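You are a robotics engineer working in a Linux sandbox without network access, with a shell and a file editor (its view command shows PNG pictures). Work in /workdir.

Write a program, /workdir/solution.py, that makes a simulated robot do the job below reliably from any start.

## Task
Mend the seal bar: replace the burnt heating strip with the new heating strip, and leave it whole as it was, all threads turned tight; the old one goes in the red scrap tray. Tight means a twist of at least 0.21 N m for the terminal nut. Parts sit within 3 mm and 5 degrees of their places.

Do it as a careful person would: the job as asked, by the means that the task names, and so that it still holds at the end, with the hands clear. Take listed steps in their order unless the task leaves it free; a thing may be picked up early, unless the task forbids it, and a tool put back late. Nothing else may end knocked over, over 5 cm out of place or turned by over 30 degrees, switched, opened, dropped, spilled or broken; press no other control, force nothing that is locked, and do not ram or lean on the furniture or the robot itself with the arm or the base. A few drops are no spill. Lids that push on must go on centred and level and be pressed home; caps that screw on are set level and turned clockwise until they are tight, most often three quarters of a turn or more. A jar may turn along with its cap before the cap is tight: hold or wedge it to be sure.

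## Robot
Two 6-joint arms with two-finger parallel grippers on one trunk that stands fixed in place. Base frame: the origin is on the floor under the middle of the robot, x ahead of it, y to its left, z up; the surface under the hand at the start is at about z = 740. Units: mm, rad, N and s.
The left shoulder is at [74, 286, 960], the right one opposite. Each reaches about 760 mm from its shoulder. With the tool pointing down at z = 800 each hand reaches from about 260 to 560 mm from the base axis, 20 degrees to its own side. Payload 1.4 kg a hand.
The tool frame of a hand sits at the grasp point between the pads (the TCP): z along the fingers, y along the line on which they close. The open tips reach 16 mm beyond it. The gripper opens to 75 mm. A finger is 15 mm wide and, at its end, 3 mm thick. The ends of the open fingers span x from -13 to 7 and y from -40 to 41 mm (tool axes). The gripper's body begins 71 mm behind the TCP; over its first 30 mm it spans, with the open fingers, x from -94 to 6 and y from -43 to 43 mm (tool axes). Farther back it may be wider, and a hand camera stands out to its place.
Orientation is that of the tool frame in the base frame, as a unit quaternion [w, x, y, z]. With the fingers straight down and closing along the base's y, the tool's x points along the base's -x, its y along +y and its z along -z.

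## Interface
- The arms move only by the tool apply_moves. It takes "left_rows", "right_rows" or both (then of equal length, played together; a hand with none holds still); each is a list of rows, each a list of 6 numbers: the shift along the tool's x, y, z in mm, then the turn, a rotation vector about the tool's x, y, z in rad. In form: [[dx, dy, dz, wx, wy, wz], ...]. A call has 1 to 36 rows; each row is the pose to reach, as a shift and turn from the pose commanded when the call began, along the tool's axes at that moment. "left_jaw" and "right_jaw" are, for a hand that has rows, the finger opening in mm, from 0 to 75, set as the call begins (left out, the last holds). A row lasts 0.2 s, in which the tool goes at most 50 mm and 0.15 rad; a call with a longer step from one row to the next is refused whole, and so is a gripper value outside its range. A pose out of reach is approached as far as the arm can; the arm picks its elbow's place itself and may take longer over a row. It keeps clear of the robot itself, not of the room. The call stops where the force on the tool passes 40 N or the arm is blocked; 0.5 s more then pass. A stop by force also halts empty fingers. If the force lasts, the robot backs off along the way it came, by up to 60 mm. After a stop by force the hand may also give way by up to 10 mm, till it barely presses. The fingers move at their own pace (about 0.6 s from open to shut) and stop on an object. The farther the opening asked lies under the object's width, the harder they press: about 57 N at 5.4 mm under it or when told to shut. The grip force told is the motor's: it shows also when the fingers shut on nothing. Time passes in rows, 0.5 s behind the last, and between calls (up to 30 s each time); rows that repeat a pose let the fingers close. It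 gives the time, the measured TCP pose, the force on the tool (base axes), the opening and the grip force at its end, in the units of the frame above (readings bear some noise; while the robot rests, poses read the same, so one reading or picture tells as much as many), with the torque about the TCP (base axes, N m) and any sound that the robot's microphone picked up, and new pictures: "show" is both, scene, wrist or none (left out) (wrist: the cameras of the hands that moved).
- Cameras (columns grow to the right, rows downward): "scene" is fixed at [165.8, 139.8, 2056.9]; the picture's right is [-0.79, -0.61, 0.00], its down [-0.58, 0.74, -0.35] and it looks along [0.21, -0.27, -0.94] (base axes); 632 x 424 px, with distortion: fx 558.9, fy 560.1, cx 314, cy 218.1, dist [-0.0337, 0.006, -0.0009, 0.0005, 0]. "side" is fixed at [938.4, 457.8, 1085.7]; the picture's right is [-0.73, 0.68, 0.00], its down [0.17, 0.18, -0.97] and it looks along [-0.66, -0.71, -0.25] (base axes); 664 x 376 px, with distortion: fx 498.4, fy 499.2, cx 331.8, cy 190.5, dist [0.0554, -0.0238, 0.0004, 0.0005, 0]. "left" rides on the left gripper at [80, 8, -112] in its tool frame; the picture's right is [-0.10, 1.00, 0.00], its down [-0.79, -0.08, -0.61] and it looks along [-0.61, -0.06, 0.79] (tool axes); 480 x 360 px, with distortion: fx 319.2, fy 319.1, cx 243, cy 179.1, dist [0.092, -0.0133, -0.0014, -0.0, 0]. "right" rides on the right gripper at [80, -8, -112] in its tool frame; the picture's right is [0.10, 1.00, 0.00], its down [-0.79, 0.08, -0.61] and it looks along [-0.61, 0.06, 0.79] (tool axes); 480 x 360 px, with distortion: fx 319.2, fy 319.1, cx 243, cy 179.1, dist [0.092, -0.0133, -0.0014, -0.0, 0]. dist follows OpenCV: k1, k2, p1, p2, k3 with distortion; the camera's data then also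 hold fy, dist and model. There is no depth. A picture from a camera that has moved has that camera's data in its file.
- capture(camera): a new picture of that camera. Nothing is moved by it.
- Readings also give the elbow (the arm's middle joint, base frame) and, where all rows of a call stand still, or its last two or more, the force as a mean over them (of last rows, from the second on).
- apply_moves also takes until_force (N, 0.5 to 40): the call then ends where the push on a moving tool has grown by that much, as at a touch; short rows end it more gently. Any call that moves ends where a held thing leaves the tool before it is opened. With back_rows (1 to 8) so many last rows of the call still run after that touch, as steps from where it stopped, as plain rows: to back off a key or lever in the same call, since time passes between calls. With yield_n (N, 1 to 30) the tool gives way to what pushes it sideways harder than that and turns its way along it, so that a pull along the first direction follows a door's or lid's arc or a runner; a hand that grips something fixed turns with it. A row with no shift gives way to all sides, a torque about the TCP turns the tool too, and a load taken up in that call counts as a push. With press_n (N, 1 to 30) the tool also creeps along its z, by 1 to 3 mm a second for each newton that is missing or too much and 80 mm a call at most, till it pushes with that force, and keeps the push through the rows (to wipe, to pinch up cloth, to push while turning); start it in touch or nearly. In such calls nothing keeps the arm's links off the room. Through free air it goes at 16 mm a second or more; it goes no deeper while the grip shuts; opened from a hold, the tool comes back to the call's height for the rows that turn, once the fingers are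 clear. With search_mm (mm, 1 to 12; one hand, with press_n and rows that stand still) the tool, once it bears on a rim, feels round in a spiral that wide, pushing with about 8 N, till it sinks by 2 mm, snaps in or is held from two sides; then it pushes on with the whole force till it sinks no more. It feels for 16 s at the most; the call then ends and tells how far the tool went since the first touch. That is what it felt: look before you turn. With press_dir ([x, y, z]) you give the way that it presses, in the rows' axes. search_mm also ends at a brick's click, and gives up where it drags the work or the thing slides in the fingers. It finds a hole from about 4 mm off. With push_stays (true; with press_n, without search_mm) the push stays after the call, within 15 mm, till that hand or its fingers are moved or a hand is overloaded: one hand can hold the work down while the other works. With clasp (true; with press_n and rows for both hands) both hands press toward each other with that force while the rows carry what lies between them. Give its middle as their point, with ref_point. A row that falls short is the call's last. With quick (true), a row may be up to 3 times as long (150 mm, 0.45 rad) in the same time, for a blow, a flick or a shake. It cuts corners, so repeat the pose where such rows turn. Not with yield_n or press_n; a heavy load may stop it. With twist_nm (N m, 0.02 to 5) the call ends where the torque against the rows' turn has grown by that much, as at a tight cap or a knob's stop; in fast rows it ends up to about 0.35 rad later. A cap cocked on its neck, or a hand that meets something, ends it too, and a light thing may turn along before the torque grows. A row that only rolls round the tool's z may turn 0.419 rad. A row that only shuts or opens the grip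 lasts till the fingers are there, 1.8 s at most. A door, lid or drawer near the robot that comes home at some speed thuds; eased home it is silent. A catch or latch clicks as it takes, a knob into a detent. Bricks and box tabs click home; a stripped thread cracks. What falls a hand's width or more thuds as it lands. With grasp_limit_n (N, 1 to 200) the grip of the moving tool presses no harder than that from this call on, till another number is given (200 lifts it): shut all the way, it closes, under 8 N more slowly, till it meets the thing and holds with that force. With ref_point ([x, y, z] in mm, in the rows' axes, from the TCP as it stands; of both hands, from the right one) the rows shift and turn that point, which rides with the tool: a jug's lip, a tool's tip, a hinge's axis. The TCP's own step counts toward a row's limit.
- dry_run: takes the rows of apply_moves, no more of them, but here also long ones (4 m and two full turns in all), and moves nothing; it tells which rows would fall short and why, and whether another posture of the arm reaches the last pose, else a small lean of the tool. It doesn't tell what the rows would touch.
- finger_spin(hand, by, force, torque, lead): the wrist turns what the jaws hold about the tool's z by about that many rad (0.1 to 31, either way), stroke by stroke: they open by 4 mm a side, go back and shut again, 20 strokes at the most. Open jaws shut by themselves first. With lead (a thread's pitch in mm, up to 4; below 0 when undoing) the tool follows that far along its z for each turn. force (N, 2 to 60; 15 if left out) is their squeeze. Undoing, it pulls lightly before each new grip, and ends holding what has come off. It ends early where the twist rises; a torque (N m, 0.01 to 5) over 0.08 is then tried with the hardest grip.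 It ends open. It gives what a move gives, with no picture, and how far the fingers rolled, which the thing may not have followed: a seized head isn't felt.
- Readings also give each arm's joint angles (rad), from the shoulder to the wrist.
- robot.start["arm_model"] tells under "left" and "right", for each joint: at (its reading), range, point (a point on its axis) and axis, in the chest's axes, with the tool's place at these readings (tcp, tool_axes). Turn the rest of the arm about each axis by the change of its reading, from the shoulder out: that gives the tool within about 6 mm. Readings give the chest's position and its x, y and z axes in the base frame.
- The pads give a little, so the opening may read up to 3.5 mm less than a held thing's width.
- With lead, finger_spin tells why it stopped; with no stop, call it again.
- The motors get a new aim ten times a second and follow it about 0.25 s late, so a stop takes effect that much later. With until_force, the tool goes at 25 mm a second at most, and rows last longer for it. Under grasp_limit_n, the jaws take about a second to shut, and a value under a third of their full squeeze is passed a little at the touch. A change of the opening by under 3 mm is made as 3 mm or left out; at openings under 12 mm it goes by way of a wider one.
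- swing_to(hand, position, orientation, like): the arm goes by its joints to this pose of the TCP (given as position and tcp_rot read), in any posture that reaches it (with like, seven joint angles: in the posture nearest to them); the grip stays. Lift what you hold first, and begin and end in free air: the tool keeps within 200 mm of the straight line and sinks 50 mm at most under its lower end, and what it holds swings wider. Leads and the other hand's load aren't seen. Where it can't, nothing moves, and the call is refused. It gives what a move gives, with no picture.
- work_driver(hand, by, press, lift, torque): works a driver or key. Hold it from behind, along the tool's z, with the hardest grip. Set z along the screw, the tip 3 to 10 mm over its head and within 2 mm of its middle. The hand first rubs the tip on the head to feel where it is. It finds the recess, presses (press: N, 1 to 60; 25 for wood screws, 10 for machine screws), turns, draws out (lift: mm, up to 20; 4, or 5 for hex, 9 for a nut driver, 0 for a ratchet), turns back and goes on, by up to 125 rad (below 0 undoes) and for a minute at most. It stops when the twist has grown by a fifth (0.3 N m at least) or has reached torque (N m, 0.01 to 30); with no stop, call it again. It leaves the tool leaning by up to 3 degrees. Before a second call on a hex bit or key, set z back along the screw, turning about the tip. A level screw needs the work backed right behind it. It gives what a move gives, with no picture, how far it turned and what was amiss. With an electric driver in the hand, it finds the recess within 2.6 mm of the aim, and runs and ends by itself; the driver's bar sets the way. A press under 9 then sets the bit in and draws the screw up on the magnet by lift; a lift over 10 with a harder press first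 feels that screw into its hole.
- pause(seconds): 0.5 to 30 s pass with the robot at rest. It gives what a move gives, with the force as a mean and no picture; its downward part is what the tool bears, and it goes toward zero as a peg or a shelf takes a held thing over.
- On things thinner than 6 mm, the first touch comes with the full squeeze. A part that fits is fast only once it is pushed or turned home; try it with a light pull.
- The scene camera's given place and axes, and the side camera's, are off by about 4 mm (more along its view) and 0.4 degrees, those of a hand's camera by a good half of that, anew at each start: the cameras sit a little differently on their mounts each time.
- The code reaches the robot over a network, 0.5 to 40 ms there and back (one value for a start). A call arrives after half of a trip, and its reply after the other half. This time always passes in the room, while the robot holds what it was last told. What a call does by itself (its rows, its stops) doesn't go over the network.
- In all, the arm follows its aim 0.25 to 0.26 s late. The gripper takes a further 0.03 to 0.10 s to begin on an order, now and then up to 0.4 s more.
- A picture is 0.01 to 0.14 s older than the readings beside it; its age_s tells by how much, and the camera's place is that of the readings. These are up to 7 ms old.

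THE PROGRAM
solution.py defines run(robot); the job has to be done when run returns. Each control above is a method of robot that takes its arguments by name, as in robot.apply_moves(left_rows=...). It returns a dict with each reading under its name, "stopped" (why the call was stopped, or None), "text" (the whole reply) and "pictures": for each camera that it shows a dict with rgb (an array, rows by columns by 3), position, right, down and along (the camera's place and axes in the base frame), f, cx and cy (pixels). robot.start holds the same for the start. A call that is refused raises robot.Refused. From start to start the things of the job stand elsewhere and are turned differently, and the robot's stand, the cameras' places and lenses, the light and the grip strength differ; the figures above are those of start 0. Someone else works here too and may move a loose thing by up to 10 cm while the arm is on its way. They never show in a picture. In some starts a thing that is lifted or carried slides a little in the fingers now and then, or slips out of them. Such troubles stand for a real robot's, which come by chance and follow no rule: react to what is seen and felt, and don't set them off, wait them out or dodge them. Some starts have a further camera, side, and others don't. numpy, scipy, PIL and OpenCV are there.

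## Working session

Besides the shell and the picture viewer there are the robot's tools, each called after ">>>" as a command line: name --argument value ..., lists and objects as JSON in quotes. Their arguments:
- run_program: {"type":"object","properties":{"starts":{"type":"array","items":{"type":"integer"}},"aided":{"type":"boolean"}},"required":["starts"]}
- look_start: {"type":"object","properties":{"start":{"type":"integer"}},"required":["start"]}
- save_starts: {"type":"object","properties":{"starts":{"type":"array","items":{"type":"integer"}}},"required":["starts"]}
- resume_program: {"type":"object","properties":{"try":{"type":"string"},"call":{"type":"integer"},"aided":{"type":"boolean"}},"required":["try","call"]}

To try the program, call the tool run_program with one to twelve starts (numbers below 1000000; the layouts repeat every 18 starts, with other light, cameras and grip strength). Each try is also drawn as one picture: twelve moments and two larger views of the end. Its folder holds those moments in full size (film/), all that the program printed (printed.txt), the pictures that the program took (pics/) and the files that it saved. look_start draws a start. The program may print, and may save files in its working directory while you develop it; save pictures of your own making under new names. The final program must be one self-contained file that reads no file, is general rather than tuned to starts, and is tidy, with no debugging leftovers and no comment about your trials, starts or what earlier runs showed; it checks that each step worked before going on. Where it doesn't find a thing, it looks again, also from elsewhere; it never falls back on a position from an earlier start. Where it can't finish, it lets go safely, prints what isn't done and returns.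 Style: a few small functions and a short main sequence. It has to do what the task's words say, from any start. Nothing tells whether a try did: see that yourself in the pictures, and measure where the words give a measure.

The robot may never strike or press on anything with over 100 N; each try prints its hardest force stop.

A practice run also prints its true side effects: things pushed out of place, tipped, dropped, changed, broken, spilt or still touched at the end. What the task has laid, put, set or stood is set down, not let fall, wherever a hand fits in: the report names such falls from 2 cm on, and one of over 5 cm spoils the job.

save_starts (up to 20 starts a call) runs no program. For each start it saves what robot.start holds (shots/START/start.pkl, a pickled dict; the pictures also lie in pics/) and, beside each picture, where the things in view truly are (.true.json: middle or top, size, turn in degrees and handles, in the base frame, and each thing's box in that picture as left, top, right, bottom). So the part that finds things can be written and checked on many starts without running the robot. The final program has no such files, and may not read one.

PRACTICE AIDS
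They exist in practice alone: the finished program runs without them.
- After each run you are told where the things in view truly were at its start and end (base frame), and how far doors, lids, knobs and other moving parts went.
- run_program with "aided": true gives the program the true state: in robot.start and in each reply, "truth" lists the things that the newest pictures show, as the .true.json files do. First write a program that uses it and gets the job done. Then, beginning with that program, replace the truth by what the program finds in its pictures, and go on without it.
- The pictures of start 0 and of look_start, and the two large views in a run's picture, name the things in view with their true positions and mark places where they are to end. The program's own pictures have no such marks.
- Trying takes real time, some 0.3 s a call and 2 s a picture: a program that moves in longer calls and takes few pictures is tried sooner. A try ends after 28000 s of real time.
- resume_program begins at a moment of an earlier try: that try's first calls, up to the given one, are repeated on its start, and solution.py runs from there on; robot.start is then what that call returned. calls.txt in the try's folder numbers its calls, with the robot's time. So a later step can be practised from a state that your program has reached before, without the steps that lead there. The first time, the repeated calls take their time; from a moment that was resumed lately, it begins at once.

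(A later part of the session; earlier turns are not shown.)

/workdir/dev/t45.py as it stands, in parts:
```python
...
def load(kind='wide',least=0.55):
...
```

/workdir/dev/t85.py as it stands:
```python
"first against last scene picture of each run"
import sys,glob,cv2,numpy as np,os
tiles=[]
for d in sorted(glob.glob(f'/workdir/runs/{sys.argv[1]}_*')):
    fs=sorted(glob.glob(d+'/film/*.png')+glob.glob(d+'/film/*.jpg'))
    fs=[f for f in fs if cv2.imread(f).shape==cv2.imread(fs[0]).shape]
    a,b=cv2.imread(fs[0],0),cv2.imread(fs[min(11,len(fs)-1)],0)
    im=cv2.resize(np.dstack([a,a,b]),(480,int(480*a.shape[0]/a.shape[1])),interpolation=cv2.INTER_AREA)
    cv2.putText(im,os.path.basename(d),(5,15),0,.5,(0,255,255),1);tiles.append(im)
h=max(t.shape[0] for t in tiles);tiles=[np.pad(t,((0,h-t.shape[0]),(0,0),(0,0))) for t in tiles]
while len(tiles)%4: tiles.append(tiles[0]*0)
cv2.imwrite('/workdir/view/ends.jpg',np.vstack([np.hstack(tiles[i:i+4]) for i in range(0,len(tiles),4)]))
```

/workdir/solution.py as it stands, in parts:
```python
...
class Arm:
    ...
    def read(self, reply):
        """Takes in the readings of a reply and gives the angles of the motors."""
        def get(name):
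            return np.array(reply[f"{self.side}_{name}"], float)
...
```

>>> run_program --starts '[150012,150017,150018,150020,150021,150022,150024,150025,150027,150029]'

```text
start 150012: the program ran to its end; ended at 1255 s after 460 calls; force stops 0; side effects: none; picture: runs/091_start150012/film.png
truly, at the start (base frame, mm): new heating strip middle [526.0, -239.0, 756.0], turned -132.0 degrees; non-stick cover middle [439.0, -206.0, 775.0], turned -135.0 degrees; end clamp middle [546.0, -99.0, 787.0], turned -135.0 degrees; end clamp middle [333.0, -312.0, 787.0], turned 45.0 degrees; terminal nut middle [551.0, -94.0, 802.0], turned -135.0 degrees; terminal nut middle [327.0, -318.0, 802.0], turned -135.0 degrees; scrap top [377.0, -72.0, 744.0], turned -139.0 degrees; red scrap tray middle [377.0, -72.0, 752.0], turned -139.0 degrees; seal bar middle [439.0, -206.0, 775.0], turned -135.0 degrees; strip rest middle [544.0, -256.0, 747.0], turned -132.0 degrees; figure six type block middle [81.0, -503.0, 761.0], turned -135.0 degrees; leaflet middle [582.0, -495.0, 873.0], turned -142.0 degrees; figure eight type block middle [128.0, -549.0, 761.0], turned -135.0 degrees; figure seven type block middle [175.0, -596.0, 761.0], turned -135.0 degrees; type tray middle [87.0, -544.0, 746.0], turned -135.0 degrees
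truly, at the end (base frame, mm): new heating strip middle [439.0, -206.0, 778.0], turned -135.0 degrees; non-stick cover middle [440.0, -205.0, 775.0], turned -135.0 degrees; end clamp middle [547.0, -99.0, 787.0], turned -135.0 degrees; end clamp middle [333.0, -313.0, 787.0], turned 44.0 degrees; terminal nut middle [551.0, -94.0, 802.0], turned 171.0 degrees; terminal nut middle [327.0, -317.0, 802.0], turned 140.0 degrees; burnt heating strip middle [379.0, -74.0, 746.0], turned -138.0 degrees; scrap top [381.0, -75.0, 744.0], turned -139.0 degrees; figure six type block middle [81.0, -503.0, 761.0], turned -135.0 degrees; slash type block middle [46.0, -538.0, 761.0], turned -135.0 degrees; figure eight type block middle [128.0, -549.0, 761.0], turned -135.0 degrees; slash type block middle [-1.0, -491.0, 761.0], turned -135.0 degrees; figure two type block middle [93.0, -585.0, 761.0], turned -135.0 degrees; type tray middle [87.0, -544.0, 746.0], turned -135.0 degrees; figure seven type block middle [175.0, -596.0, 761.0], turned -135.0 degrees; figure four type block middle [139.0, -631.0, 761.0], turned -135.0 degrees

start 150017: the program ran to its end; ended at 1425 s after 529 calls; force stops 0; side effects: none; picture: runs/091_start150017/film.png
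truly, at the start (base frame, mm): new heating strip middle [436.0, 104.0, 756.0], turned -92.0 degrees; non-stick cover middle [356.0, 115.0, 775.0], turned -90.0 degrees; end clamp middle [356.0, 265.0, 787.0], turned -90.0 degrees; end clamp middle [356.0, -35.0, 787.0], turned 90.0 degrees; terminal nut middle [356.0, 273.0, 802.0], turned -90.0 degrees; terminal nut middle [356.0, -43.0, 802.0], turned -90.0 degrees; scrap top [238.0, -4.0, 744.0], turned -79.0 degrees; slash type block middle [313.0, -398.0, 761.0], turned -90.0 degrees; figure six type block middle [313.0, -348.0, 761.0], turned -90.0 degrees; slash type block middle [247.0, -398.0, 761.0], turned -90.0 degrees; dash type block middle [247.0, -348.0, 761.0], turned -90.0 degrees; figure two type block middle [379.0, -398.0, 761.0], turned -90.0 degrees; figure eight type block middle [379.0, -348.0, 761.0], turned -90.0 degrees; type tray middle [346.0, -373.0, 746.0], turned -90.0 degrees; figure four type block middle [445.0, -398.0, 761.0], turned -90.0 degrees; figure seven type block middle [445.0, -348.0, 761.0], turned -90.0 degrees
truly, at the end (base frame, mm): new heating strip middle [355.0, 115.0, 778.0], turned -90.0 degrees; non-stick cover middle [355.0, 115.0, 775.0], turned -90.0 degrees; end clamp middle [356.0, 266.0, 787.0], turned -90.0 degrees; end clamp middle [356.0, -36.0, 787.0], turned 90.0 degrees; terminal nut middle [356.0, 273.0, 802.0], turned -151.0 degrees; terminal nut middle [356.0, -43.0, 802.0], turned -161.0 degrees; burnt heating strip middle [239.0, -3.0, 746.0], turned -79.0 degrees; scrap top [237.0, -4.0, 744.0], turned -80.0 degrees; frame nut middle [216.0, -485.0, 748.0], turned 90.0 degrees; slash type block middle [247.0, -398.0, 761.0], turned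 -90.0 degrees; seal bar middle [356.0, 115.0, 775.0], turned -90.0 degrees; dash type block middle [247.0, -348.0, 761.0], turned -90.0 degrees; slash type block middle [313.0, -398.0, 761.0], turned -90.0 degrees; figure six type block middle [313.0, -348.0, 761.0], turned -90.0 degrees; strip rest middle [461.0, 104.0, 747.0], turned -92.0 degrees; type tray middle [346.0, -373.0, 746.0], turned -90.0 degrees
the clamp has turned under the nut

start 150018: the program ran to its end; ended at 1296 s after 517 calls; force stops 0; side effects: none; picture: runs/091_start150018/film.png
truly, at the start (base frame, mm): new heating strip middle [537.0, -245.0, 756.0], turned -132.0 degrees; non-stick cover middle [510.0, -135.0, 775.0], turned -135.0 degrees; end clamp middle [616.0, -29.0, 787.0], turned -135.0 degrees; end clamp middle [403.0, -242.0, 787.0], turned 45.0 degrees; terminal nut middle [622.0, -23.0, 802.0], turned -135.0 degrees; terminal nut middle [398.0, -247.0, 802.0], turned -135.0 degrees; burnt heating strip middle [510.0, -135.0, 778.0], turned -135.0 degrees; scrap top [457.0, 7.0, 744.0], turned -137.0 degrees; seal bar middle [510.0, -135.0, 775.0], turned -135.0 degrees; red scrap tray middle [457.0, 7.0, 752.0], turned -137.0 degrees; strip rest middle [556.0, -261.0, 747.0], turned -132.0 degrees; figure six type block middle [152.0, -432.0, 761.0], turned -135.0 degrees; figure eight type block middle [199.0, -479.0, 761.0], turned -135.0 degrees; dash type block middle [105.0, -385.0, 761.0], turned -135.0 degrees; figure seven type block middle [245.0, -525.0, 761.0], turned -135.0 degrees; type tray middle [158.0, -473.0, 746.0], turned -135.0 degrees
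truly, at the end (base frame, mm): new heating strip middle [510.0, -135.0, 778.0], turned -135.0 degrees; non-stick cover middle [510.0, -136.0, 775.0], turned -135.0 degrees; end clamp middle [616.0, -30.0, 787.0], turned -134.0 degrees; end clamp middle [403.0, -242.0, 787.0], turned 45.0 degrees; terminal nut middle [622.0, -24.0, 802.0], turned -15.0 degrees; terminal nut middle [397.0, -247.0, 802.0], turned 168.0 degrees; burnt heating strip middle [460.0, 6.0, 746.0], turned -137.0 degrees; scrap top [457.0, 7.0, 744.0], turned -136.0 degrees; slash type block middle [117.0, -467.0, 761.0], turned -135.0 degrees; figure six type block middle [152.0, -432.0, 761.0], turned -135.0 degrees; figure two type block middle [163.0, -514.0, 761.0], turned -135.0 degrees; dash type block middle [105.0, -385.0, 761.0], turned -135.0 degrees; figure eight type block middle [199.0, -479.0, 761.0], turned -135.0 degrees; type tray middle [158.0, -473.0, 746.0], turned -135.0 degrees; figure four type block middle [210.0, -561.0, 761.0], turned -135.0 degrees; figure seven type block middle [245.0, -525.0, 761.0], turned -135.0 degrees

start 150020: the program ran to its end; ended at 1332 s after 502 calls; force stops 0; side effects: none; picture: runs/091_start150020/film.png
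truly, at the start (base frame, mm): new heating strip middle [470.0, -163.0, 756.0], turned -134.0 degrees; non-stick cover middle [439.0, -64.0, 775.0], turned -135.0 degrees; end clamp middle [546.0, 42.0, 787.0], turned -135.0 degrees; end clamp middle [333.0, -171.0, 787.0], turned 45.0 degrees; terminal nut middle [551.0, 47.0, 802.0], turned -135.0 degrees; terminal nut middle [327.0, -176.0, 802.0], turned -135.0 degrees; scrap top [409.0, 74.0, 744.0], turned -138.0 degrees; red scrap tray middle [409.0, 74.0, 752.0], turned -138.0 degrees; seal bar middle [439.0, -64.0, 775.0], turned -135.0 degrees; strip rest middle [488.0, -181.0, 747.0], turned -134.0 degrees; figure eight type block middle [128.0, -408.0, 761.0], turned -135.0 degrees; leaflet middle [662.0, -247.0, 873.0], turned -134.0 degrees; figure seven type block middle [175.0, -455.0, 761.0], turned -135.0 degrees; type tray middle [87.0, -402.0, 746.0], turned -135.0 degrees; figure four type block middle [139.0, -490.0, 761.0], turned -135.0 degrees
truly, at the end (base frame, mm): new heating strip middle [439.0, -65.0, 778.0], turned -135.0 degrees; non-stick cover middle [440.0, -63.0, 775.0], turned -135.0 degrees; end clamp middle [546.0, 42.0, 787.0], turned -136.0 degrees; end clamp middle [332.0, -171.0, 787.0], turned 45.0 degrees; terminal nut middle [551.0, 47.0, 802.0], turned 138.0 degrees; terminal nut middle [327.0, -176.0, 802.0], turned 144.0 degrees; burnt heating strip middle [408.0, 70.0, 746.0], turned -138.0 degrees; scrap top [409.0, 74.0, 744.0], turned -138.0 degrees; figure four type block middle [139.0, -490.0, 761.0], turned -135.0 degrees; figure eight type block middle [128.0, -408.0, 761.0], turned -135.0 degrees; figure seven type block middle [175.0, -455.0, 761.0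], turned -135.0 degrees; type tray middle [87.0, -402.0, 746.0], turned -135.0 degrees; type holder middle [-98.0, -588.0, 761.0], turned -135.0 degrees; clamp frame middle [4.0, -690.0, 750.0], turned -135.0 degrees; red scrap tray middle [409.0, 74.0, 752.0], turned -138.0 degrees; leaflet middle [145.0, -831.0, 873.0], turned -135.0 degrees
the cover has slid under its clamps

start 150021: the program ran to its end; ended at 1495 s after 564 calls; force stops 0; side effects: none; picture: runs/091_start150021/film.png
truly, at the start (base frame, mm): new heating strip middle [503.0, -250.0, 756.0], turned -136.0 degrees; non-stick cover middle [368.0, -206.0, 775.0], turned -135.0 degrees; end clamp middle [475.0, -99.0, 787.0], turned -135.0 degrees; end clamp middle [262.0, -312.0, 787.0], turned 45.0 degrees; terminal nut middle [480.0, -94.0, 802.0], turned -135.0 degrees; terminal nut middle [257.0, -318.0, 802.0], turned -135.0 degrees; burnt heating strip middle [368.0, -206.0, 778.0], turned -135.0 degrees; scrap top [343.0, -47.0, 744.0], turned -142.0 degrees; seal bar middle [368.0, -206.0, 775.0], turned -135.0 degrees; red scrap tray middle [343.0, -47.0, 752.0], turned -142.0 degrees; strip rest middle [520.0, -267.0, 747.0], turned -136.0 degrees; leaflet middle [673.0, -358.0, 873.0], turned -136.0 degrees
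truly, at the end (base frame, mm): new heating strip middle [368.0, -206.0, 778.0], turned -135.0 degrees; non-stick cover middle [367.0, -206.0, 775.0], turned -135.0 degrees; end clamp middle [475.0, -100.0, 787.0], turned -136.0 degrees; end clamp middle [260.0, -312.0, 787.0], turned 43.0 degrees; terminal nut middle [480.0, -95.0, 802.0], turned 163.0 degrees; terminal nut middle [256.0, -318.0, 802.0], turned -92.0 degrees; burnt heating strip middle [343.0, -46.0, 746.0], turned -142.0 degrees; scrap top [342.0, -45.0, 744.0], turned -142.0 degrees; figure eight type block middle [57.0, -549.0, 761.0], turned -135.0 degrees; figure six type block middle [10.0, -503.0, 761.0], turned -135.0 degrees; figure seven type block middle [104.0, -596.0, 761.0], turned -135.0 degrees; figure two type block middle [22.0, -585.0, 761.0], turned -135.0 degrees; slash type block middle [-25.0, -538.0, 761.0], turned -135.0 degrees; type tray middle [16.0, -544.0, 746.0], turned -135.0 degrees; figure four type block middle [68.0, -631.0, 761.0], turned -135.0 degrees; frame nut middle [-155.0, -531.0, 748.0], turned 45.0 degrees
stopped in row 6 (right hand): the held thing left the tool; the commanded pose is now the measured one
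stopped in row 13 (right hand): the held thing left the tool; the commanded pose is now the measured one
stopped in row 6 (right hand): the held thing left the tool; the commanded pose is now the measured one

start 150022: the program ran to its end; ended at 1442 s after 567 calls; force stops 0; side effects: none; picture: runs/091_start150022/film.png
truly, at the start (base frame, mm): new heating strip middle [484.0, 62.0, 756.0], turned -90.0 degrees; non-stick cover middle [406.0, -35.0, 775.0], turned -90.0 degrees; end clamp middle [406.0, 116.0, 787.0], turned -90.0 degrees; end clamp middle [406.0, -185.0, 787.0], turned 90.0 degrees; terminal nut middle [406.0, 123.0, 802.0], turned -90.0 degrees; terminal nut middle [406.0, -193.0, 802.0], turned -90.0 degrees; burnt heating strip middle [406.0, -35.0, 778.0], turned -90.0 degrees; scrap top [296.0, -75.0, 744.0], turned -90.0 degrees; dash type block middle [297.0, -498.0, 761.0], turned -90.0 degrees; figure six type block middle [363.0, -498.0, 761.0], turned -90.0 degrees; slash type block middle [297.0, -548.0, 761.0], turned -90.0 degrees; slash type block middle [363.0, -548.0, 761.0], turned -90.0 degrees; figure eight type block middle [429.0, -498.0, 761.0], turned -90.0 degrees; type tray middle [396.0, -523.0, 746.0], turned -90.0 degrees; figure two type block middle [429.0, -548.0, 761.0], turned -90.0 degrees; frame nut middle [266.0, -635.0, 748.0], turned 90.0 degrees
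truly, at the end (base frame, mm): new heating strip middle [407.0, -35.0, 778.0], turned -90.0 degrees; non-stick cover middle [408.0, -35.0, 775.0], turned -90.0 degrees; end clamp middle [406.0, 116.0, 787.0], turned -89.0 degrees; end clamp middle [406.0, -185.0, 787.0], turned 90.0 degrees; terminal nut middle [406.0, 123.0, 802.0], turned -153.0 degrees; terminal nut middle [406.0, -193.0, 802.0], turned -158.0 degrees; burnt heating strip middle [296.0, -71.0, 746.0], turned -90.0 degrees; scrap top [296.0, -75.0, 744.0], turned -90.0 degrees; dash type block middle [297.0, -498.0, 761.0], turned -90.0 degrees; slash type block middle [297.0, -548.0, 761.0], turned -90.0 degrees; frame nut middle [266.0, -635.0, 748.0], turned 90.0 degrees; figure six type block middle [363.0, -498.0, 761.0], turned -90.0 degrees; slash type block middle [363.0, -548.0, 761.0], turned -90.0 degrees; type tray middle [396.0, -523.0, 746.0], turned -90.0 degrees; figure eight type block middle [429.0, -498.0, 761.0], turned -90.0 degrees; figure two type block middle [429.0, -548.0, 761.0], turned -90.0 degrees
the end clamp does not go on
the clamp has turned under the nut

start 150024: the program ran to its end; ended at 1320 s after 483 calls; force stops 0; side effects: none; picture: runs/091_start150024/film.png
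truly, at the start (base frame, mm): new heating strip middle [603.0, 47.0, 756.0], turned -78.0 degrees; non-stick cover middle [506.0, -35.0, 775.0], turned -90.0 degrees; end clamp middle [506.0, 115.0, 787.0], turned -90.0 degrees; end clamp middle [506.0, -185.0, 787.0], turned 90.0 degrees; terminal nut middle [506.0, 123.0, 802.0], turned -90.0 degrees; terminal nut middle [506.0, -193.0, 802.0], turned -90.0 degrees; scrap top [370.0, -81.0, 744.0], turned -90.0 degrees; dash type block middle [397.0, -498.0, 761.0], turned -90.0 degrees; slash type block middle [397.0, -548.0, 761.0], turned -90.0 degrees; figure six type block middle [463.0, -498.0, 761.0], turned -90.0 degrees; slash type block middle [463.0, -548.0, 761.0], turned -90.0 degrees; frame nut middle [366.0, -635.0, 748.0], turned 90.0 degrees; type tray middle [496.0, -523.0, 746.0], turned -90.0 degrees; figure eight type block middle [529.0, -498.0, 761.0], turned -90.0 degrees; figure two type block middle [529.0, -548.0, 761.0], turned -90.0 degrees; seal bar middle [506.0, -35.0, 775.0], turned -90.0 degrees
truly, at the end (base frame, mm): new heating strip middle [507.0, -35.0, 778.0], turned -90.0 degrees; non-stick cover middle [507.0, -36.0, 775.0], turned -90.0 degrees; end clamp middle [507.0, 116.0, 787.0], turned -87.0 degrees; end clamp middle [506.0, -186.0, 787.0], turned 90.0 degrees; terminal nut middle [507.0, 123.0, 802.0], turned -152.0 degrees; terminal nut middle [506.0, -193.0, 802.0], turned -155.0 degrees; burnt heating strip middle [371.0, -83.0, 746.0], turned -90.0 degrees; scrap top [372.0, -84.0, 744.0], turned -90.0 degrees; dash type block middle [397.0, -498.0, 761.0], turned -90.0 degrees; slash type block middle [397.0, -548.0, 761.0], turned -90.0 degrees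; frame nut middle [366.0, -635.0, 748.0], turned 90.0 degrees

start 150025: the program ran to its end; ended at 1356 s after 535 calls; force stops 0; side effects: none; picture: runs/091_start150025/film.png
truly, at the start (base frame, mm): new heating strip middle [494.0, -194.0, 756.0], turned -137.0 degrees; non-stick cover middle [439.0, -135.0, 775.0], turned -135.0 degrees; end clamp middle [546.0, -29.0, 787.0], turned -135.0 degrees; end clamp middle [333.0, -241.0, 787.0], turned 45.0 degrees; terminal nut middle [551.0, -23.0, 802.0], turned -135.0 degrees; terminal nut middle [327.0, -247.0, 802.0], turned -135.0 degrees; burnt heating strip middle [439.0, -135.0, 778.0], turned -135.0 degrees; scrap top [316.0, -109.0, 744.0], turned -131.0 degrees; seal bar middle [439.0, -135.0, 775.0], turned -135.0 degrees; red scrap tray middle [316.0, -109.0, 752.0], turned -131.0 degrees; strip rest middle [511.0, -212.0, 747.0], turned -137.0 degrees; leaflet middle [601.0, -417.0, 873.0], turned -125.0 degrees; figure eight type block middle [128.0, -479.0, 761.0], turned -135.0 degrees; figure seven type block middle [175.0, -525.0, 761.0], turned -135.0 degrees; type tray middle [87.0, -473.0, 746.0], turned -135.0 degrees; figure two type block middle [93.0, -514.0, 761.0], turned -135.0 degrees
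truly, at the end (base frame, mm): new heating strip middle [439.0, -136.0, 778.0], turned -135.0 degrees; non-stick cover middle [439.0, -137.0, 775.0], turned -135.0 degrees; end clamp middle [546.0, -29.0, 787.0], turned -135.0 degrees; end clamp middle [332.0, -243.0, 787.0], turned 44.0 degrees; terminal nut middle [551.0, -24.0, 802.0], turned 130.0 degrees; terminal nut middle [327.0, -247.0, 802.0], turned 164.0 degrees; burnt heating strip middle [317.0, -108.0, 746.0], turned -131.0 degrees; scrap top [316.0, -110.0, 744.0], turned -131.0 degrees; figure two type block middle [93.0, -514.0, 761.0], turned -135.0 degrees; figure eight type block middle [128.0, -479.0, 761.0], turned -135.0 degrees; figure four type block middle [139.0, -561.0, 761.0], turned -135.0 degrees; figure seven type block middle [175.0, -525.0, 761.0], turned -135.0 degrees; type tray middle [87.0, -473.0, 746.0], turned -135.0 degrees; type holder middle [-98.0, -658.0, 761.0], turned -135.0 degrees; clamp frame middle [4.0, -761.0, 750.0], turned -135.0 degrees; leaflet middle [145.0, -901.0, 873.0], turned -135.0 degrees
the far end of the cover is not down
the far end of the cover is not down

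start 150027: the program ran to its end; ended at 1398 s after 534 calls; force stops 0; side effects: none; picture: runs/091_start150027/film.png
truly, at the start (base frame, mm): new heating strip middle [596.0, -240.0, 756.0], turned -127.0 degrees; non-stick cover middle [474.0, -171.0, 775.0], turned -135.0 degrees; end clamp middle [581.0, -64.0, 787.0], turned -135.0 degrees; end clamp middle [368.0, -277.0, 787.0], turned 45.0 degrees; terminal nut middle [586.0, -59.0, 802.0], turned -135.0 degrees; terminal nut middle [363.0, -282.0, 802.0], turned -135.0 degrees; scrap top [456.0, -1.0, 744.0], turned -130.0 degrees; red scrap tray middle [456.0, -1.0, 752.0], turned -130.0 degrees; seal bar middle [474.0, -171.0, 775.0], turned -135.0 degrees; strip rest middle [616.0, -255.0, 747.0], turned -127.0 degrees; figure six type block middle [117.0, -467.0, 761.0], turned -135.0 degrees; figure eight type block middle [163.0, -514.0, 761.0], turned -135.0 degrees; figure seven type block middle [210.0, -561.0, 761.0], turned -135.0 degrees; type tray middle [122.0, -508.0, 746.0], turned -135.0 degrees; slash type block middle [81.0, -503.0, 761.0], turned -135.0 degrees; figure two type block middle [128.0, -549.0, 761.0], turned -135.0 degrees
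truly, at the end (base frame, mm): new heating strip middle [475.0, -171.0, 778.0], turned -135.0 degrees; non-stick cover middle [475.0, -171.0, 775.0], turned -135.0 degrees; end clamp middle [582.0, -64.0, 787.0], turned -136.0 degrees; end clamp middle [369.0, -277.0, 787.0], turned 44.0 degrees; terminal nut middle [587.0, -59.0, 802.0], turned 25.0 degrees; terminal nut middle [362.0, -282.0, 802.0], turned -27.0 degrees; burnt heating strip middle [455.0, -6.0, 746.0], turned -130.0 degrees; scrap top [457.0, -1.0, 744.0], turned -130.0 degrees; slash type block middle [81.0, -503.0, 761.0], turned -135.0 degrees; figure six type block middle [117.0, -467.0, 761.0], turned -135.0 degrees; figure two type block middle [128.0, -549.0, 761.0], turned -135.0 degrees; figure eight type block middle [163.0, -514.0, 761.0], turned -135.0 degrees; type tray middle [122.0, -508.0, 746.0], turned -135.0 degrees; figure four type block middle [175.0, -596.0, 761.0], turned -135.0 degrees; figure seven type block middle [210.0, -561.0, 761.0], turned -135.0 degrees; frame nut middle [-49.0, -496.0, 748.0], turned 45.0 degrees
stopped in row 6 (right hand): the held thing left the tool; the commanded pose is now the measured one
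stopped in row 10 (right hand): the held thing left the tool; the commanded pose is now the measured one

start 150029: the program ran to its end; ended at 1262 s after 468 calls; force stops 0; side effects: none; picture: runs/091_start150029/film.png
truly, at the start (base frame, mm): new heating strip middle [405.0, -215.0, 756.0], turned -137.0 degrees; non-stick cover middle [368.0, -135.0, 775.0], turned -135.0 degrees; end clamp middle [475.0, -29.0, 787.0], turned -135.0 degrees; end clamp middle [262.0, -242.0, 787.0], turned 45.0 degrees; terminal nut middle [480.0, -23.0, 802.0], turned -135.0 degrees; terminal nut middle [257.0, -247.0, 802.0], turned -135.0 degrees; scrap top [309.0, -32.0, 744.0], turned -131.0 degrees; red scrap tray middle [309.0, -32.0, 752.0], turned -131.0 degrees; seal bar middle [368.0, -135.0, 775.0], turned -135.0 degrees; strip rest middle [422.0, -233.0, 747.0], turned -137.0 degrees; leaflet middle [639.0, -287.0, 873.0], turned -133.0 degrees
truly, at the end (base frame, mm): new heating strip middle [368.0, -135.0, 778.0], turned -135.0 degrees; non-stick cover middle [368.0, -135.0, 775.0], turned -135.0 degrees; end clamp middle [476.0, -30.0, 787.0], turned -135.0 degrees; end clamp middle [261.0, -242.0, 787.0], turned 45.0 degrees; terminal nut middle [480.0, -24.0, 802.0], turned 169.0 degrees; terminal nut middle [256.0, -247.0, 802.0], turned -175.0 degrees; burnt heating strip middle [313.0, -36.0, 746.0], turned -132.0 degrees; scrap top [312.0, -35.0, 744.0], turned -132.0 degrees; figure eight type block middle [57.0, -479.0, 761.0], turned -135.0 degrees; figure seven type block middle [104.0, -525.0, 761.0], turned -135.0 degrees; figure two type block middle [22.0, -514.0, 761.0], turned -135.0 degrees; figure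 four type block middle [68.0, -561.0, 761.0], turned -135.0 degrees; slash type block middle [-25.0, -467.0, 761.0], turned -135.0 degrees; type tray middle [16.0, -473.0, 746.0], turned -135.0 degrees; frame nut middle [-155.0, -460.0, 748.0], turned 45.0 degrees; type holder middle [-169.0, -658.0, 761.0], turned -135.0 degrees
```

```bash
cd /workdir && python dev/t85.py 091; cmp solution.py runs/091_start150012/solution.py && echo same; grep -n "^import\|^from" solution.py; grep -n -i "truth\|pickle\|imwrite\|open(" solution.py; grep -n "def tighten" -A34 solution.py; grep -n "^TIGHT" solution.py; for d in runs/088_* runs/081_*; do echo $d $(grep "  truth" $d/dbg.txt | tail -1 | grep -o "'terminal ', \[[^]]*\], [-0-9.]*" | sed 's/.*, \([0-9.]*\)\], /z\1 yaw /' | tr '\n' ' ') M $(awk '/STEP/{if(t)print m; t=/tighten/; m=0} t&&/ M /{for(i=1;i<NF;i++)if($i=="M"){v=$(i+1); if(v<0)v=-v; if(v>m)m=v}}' $d/dbg.txt | tr '\n' ' '); done
```

```text
same
7:from contextlib import suppress
8:from copy import copy
9:from itertools import chain, product
11:import cv2
12:import numpy as np
13:from numpy.linalg import inv, norm
14:from scipy.linalg import block_diag
15:from scipy.ndimage import distance_transform_edt, label
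16:from scipy.spatial import ConvexHull
17:from scipy.spatial.transform import Rotation
1470:    def tighten(self, nut, clamp):
1471-        if nut.lost and self.offset(nut, nut.seat)[2] > NUT_TURNS - 1:
1472-            self.refit(nut)
1473-        if self.askew(clamp):
1474-            if nut.undone < 0.3:
1475-                self.unscrew(nut, 0.3)
1476-            self.straighten(clamp)
1477-        arm, grips = self.face(nut, -1)
1478-        while True:
1479-            self.stroke(arm, nut, grips, twist=0.2)
1480-            tight = self.creep(arm, nut, grips[-1])
1481-            if tight or nut.undone < -3:
1482-                break
1483-            self.swing_back(arm, nut, grips)
1484-        nut.undone, height = 0.0, self.nut_height(arm, nut, clamp)
1485-        if height > 2.5 or not tight:
1486-            nut.undone = height
1487-            raise Mishap("the nut has not come tight")
1488-        if self.askew(clamp):
1489-            raise Mishap("the clamp has turned under the nut")
1490-
1491-    # ------------------------------------------------------------ the cover under its clamps
1492-
1493-    def cover_shift(self):
1494-        """How far the cover lies along the bar from its seat. Its ends only show from the side."""
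1495-        self.cover.place = self.bar.place @ self.cover.seat
1496-        arm = self.peer(self.bar, [(end * 0.8 * self.cover.tail, 0, 35) for end in ENDS])
1497-        self.pin(arm, self.cover, self.doubt(self.cover), SEEN)
1498-        return self.offset(self.cover, self.cover.seat)[0]
1499-
1500-    def slide_cover(self, by):
1501-        """Takes the cover beside a clamp and slides it along the bar till the hand is seen to have gone so far."""
1502-        def along():
1503-            self.look(arm)
1504-            return (inv(self.bar.place) @ arm.where())[0, 3]
34:TIGHT = 0.38        # twist (N m) to be read at a tight nut, with the friction of the wrist,
runs/088_start100001 z802.0 yaw 131.0 z802.0 yaw 148.0 M 0.08 0.13
runs/088_start100002 z802.0 yaw -158.0 z802.0 yaw -153.0 M 0.10 0.10
runs/088_start100004 z802.0 yaw 157.0 z802.0 yaw 145.0 M 0.12 0.10
runs/088_start100005 z802.0 yaw 25.0 z802.0 yaw 174.0 M 0.10 0.09
runs/088_start100007 z802.0 yaw 46.0 z802.0 yaw 147.0 M 0.10 0.09
runs/088_start100008 z802.0 yaw 177.0 z802.0 yaw 134.0 M 0.08 0.08
runs/088_start100014 z802.0 yaw 109.0 z802.0 yaw -168.0 M 0.13 0.08
runs/088_start99991 z802.0 yaw 135.0 z802.0 yaw 141.0 M 0.12 0.10
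runs/088_start99995 z802.0 yaw -152.0 z802.0 yaw -165.0 M 0.10 0.09
runs/088_start99996 z802.0 yaw 70.0 z802.0 yaw 171.0 M 0.12 0.1
runs/088_start99998 z802.0 yaw 131.0 z802.0 yaw -125.0 M 0.13 0.09
runs/088_start99999 z802.0 yaw -127.0 z802.0 yaw 144.0 M 0.12 0.09
runs/081_start81000 z802.0 yaw 174.0 z802.0 yaw 167.0 M 0.08 0.09
runs/081_start81001 z802.0 yaw 157.0 z802.0 yaw 180.0 M 0.14 0.10
runs/081_start81002 z802.0 yaw 172.0 z802.0 yaw 174.0 M 0.10 0.12
runs/081_start81003 z802.0 yaw 132.0 z802.0 yaw 155.0 M 0.10 0.11
runs/081_start81005 z802.0 yaw -153.0 z802.0 yaw -155.0 M 0.09 0.12
runs/081_start81006 z802.0 yaw 67.0 z802.0 yaw 168.0 M 0.14 0.08
runs/081_start81008 z802.0 yaw 134.0 z802.0 yaw 137.0 M 0.11 0.10
runs/081_start81010 z802.0 yaw -155.0 z802.0 yaw -171.0 M 0.09 0.11
runs/081_start81012 z802.0 yaw -160.0 z802.0 yaw -150.0 M 0.12 0.09
runs/081_start81013 z802.0 yaw 102.0 z802.0 yaw -176.0 M 0.09 0.12
runs/081_start81014 z802.0 yaw 160.0 z802.0 yaw 143.0 M 0.09 0.10
runs/081_start81015 z802.0 yaw 12.0 z802.0 yaw 156.0 M 0.12 0.12
```

View /workdir/view/ends.jpg

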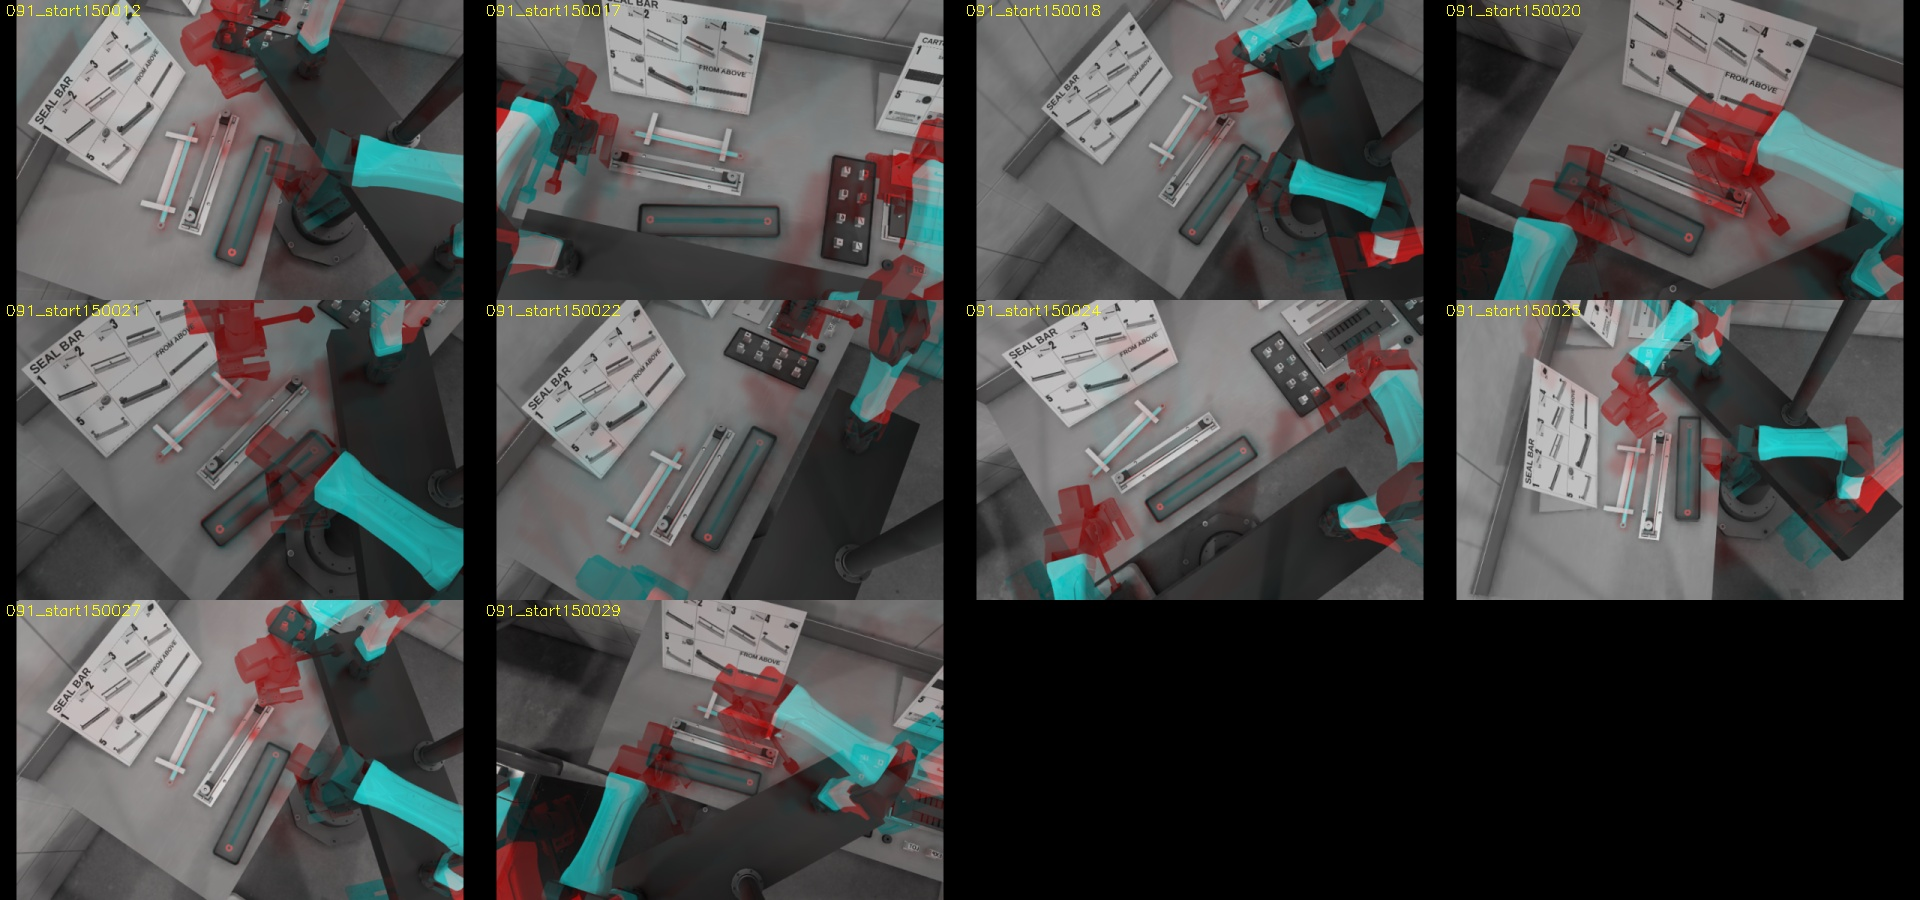

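```bash
cd /workdir && grep -n "def creep" -A22 solution.py; cd dev && timeout 120 python - <<'E'
import pickle,glob,re,numpy as np
for d in sorted(glob.glob('/workdir/runs/088_*')):
    steps=[(m[1],int(m[2])) for m in re.finditer(r'STEP \d+ (.*) n=(\d+)',open(d+'/dbg.txt').read())]
    log=pickle.load(open(d+'/log.pkl','rb'));out=[]
    for (name,a),(_,b) in zip(steps,steps[1:]):
        if 'tighten' in name:
            out.append(max(abs(l['r'][s+'_moment'][2]) for l in log if a<l['n']<=b for s in ('left','right') if s+'_moment' in l['r'] and s+'_rows' in l.get('kw',{})))
    print(d[-15:],out)
E
```

```text
1457:    def creep(self, arm, nut, end):
1458-        """Turns on in small steps, up to the grip `end` at most, and tells whether the nut has come tight. For a
1459-        margin, it goes on for a few steps more unless the twist is ample."""
1460-        T, twists, axis = arm.where(), [arm.twist], pose(nut.place[:3, 3])
1461-        while twists[-1] < AMPLE and max(twists[:-3], default=0) < TIGHT:
1462-            if max(twists) < TIGHT and gap(T, nut.place @ end)[5] < 0.04:
1463-                return False
1464-            T = axis @ flat(yaw=-0.06) @ inv(axis) @ T
1465-            arm.move(T)
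1466-            twists.append(arm.twist)
1467-        arm.move(arm.where())
1468-        return True
1469-
1470-    def tighten(self, nut, clamp):
1471-        if nut.lost and self.offset(nut, nut.seat)[2] > NUT_TURNS - 1:
1472-            self.refit(nut)
1473-        if self.askew(clamp):
1474-            if nut.undone < 0.3:
1475-                self.unscrew(nut, 0.3)
1476-            self.straighten(clamp)
1477-        arm, grips = self.face(nut, -1)
1478-        while True:
1479-            self.stroke(arm, nut, grips, twist=0.2)
088_start100001 [0.59, 0.46]
088_start100002 [0.49, 0.47]
088_start100004 [0.55, 0.46]
088_start100005 [0.45, 0.48]
088_start100007 [0.45, 0.51]
088_start100008 [0.51, 0.56]
088_start100014 [0.53, 0.49]
/088_start99991 [0.49, 0.52]
/088_start99995 [0.47, 0.46]
/088_start99996 [0.44, 0.49]
/088_start99998 [0.64, 0.48]
/088_start99999 [0.54, 0.53]
```

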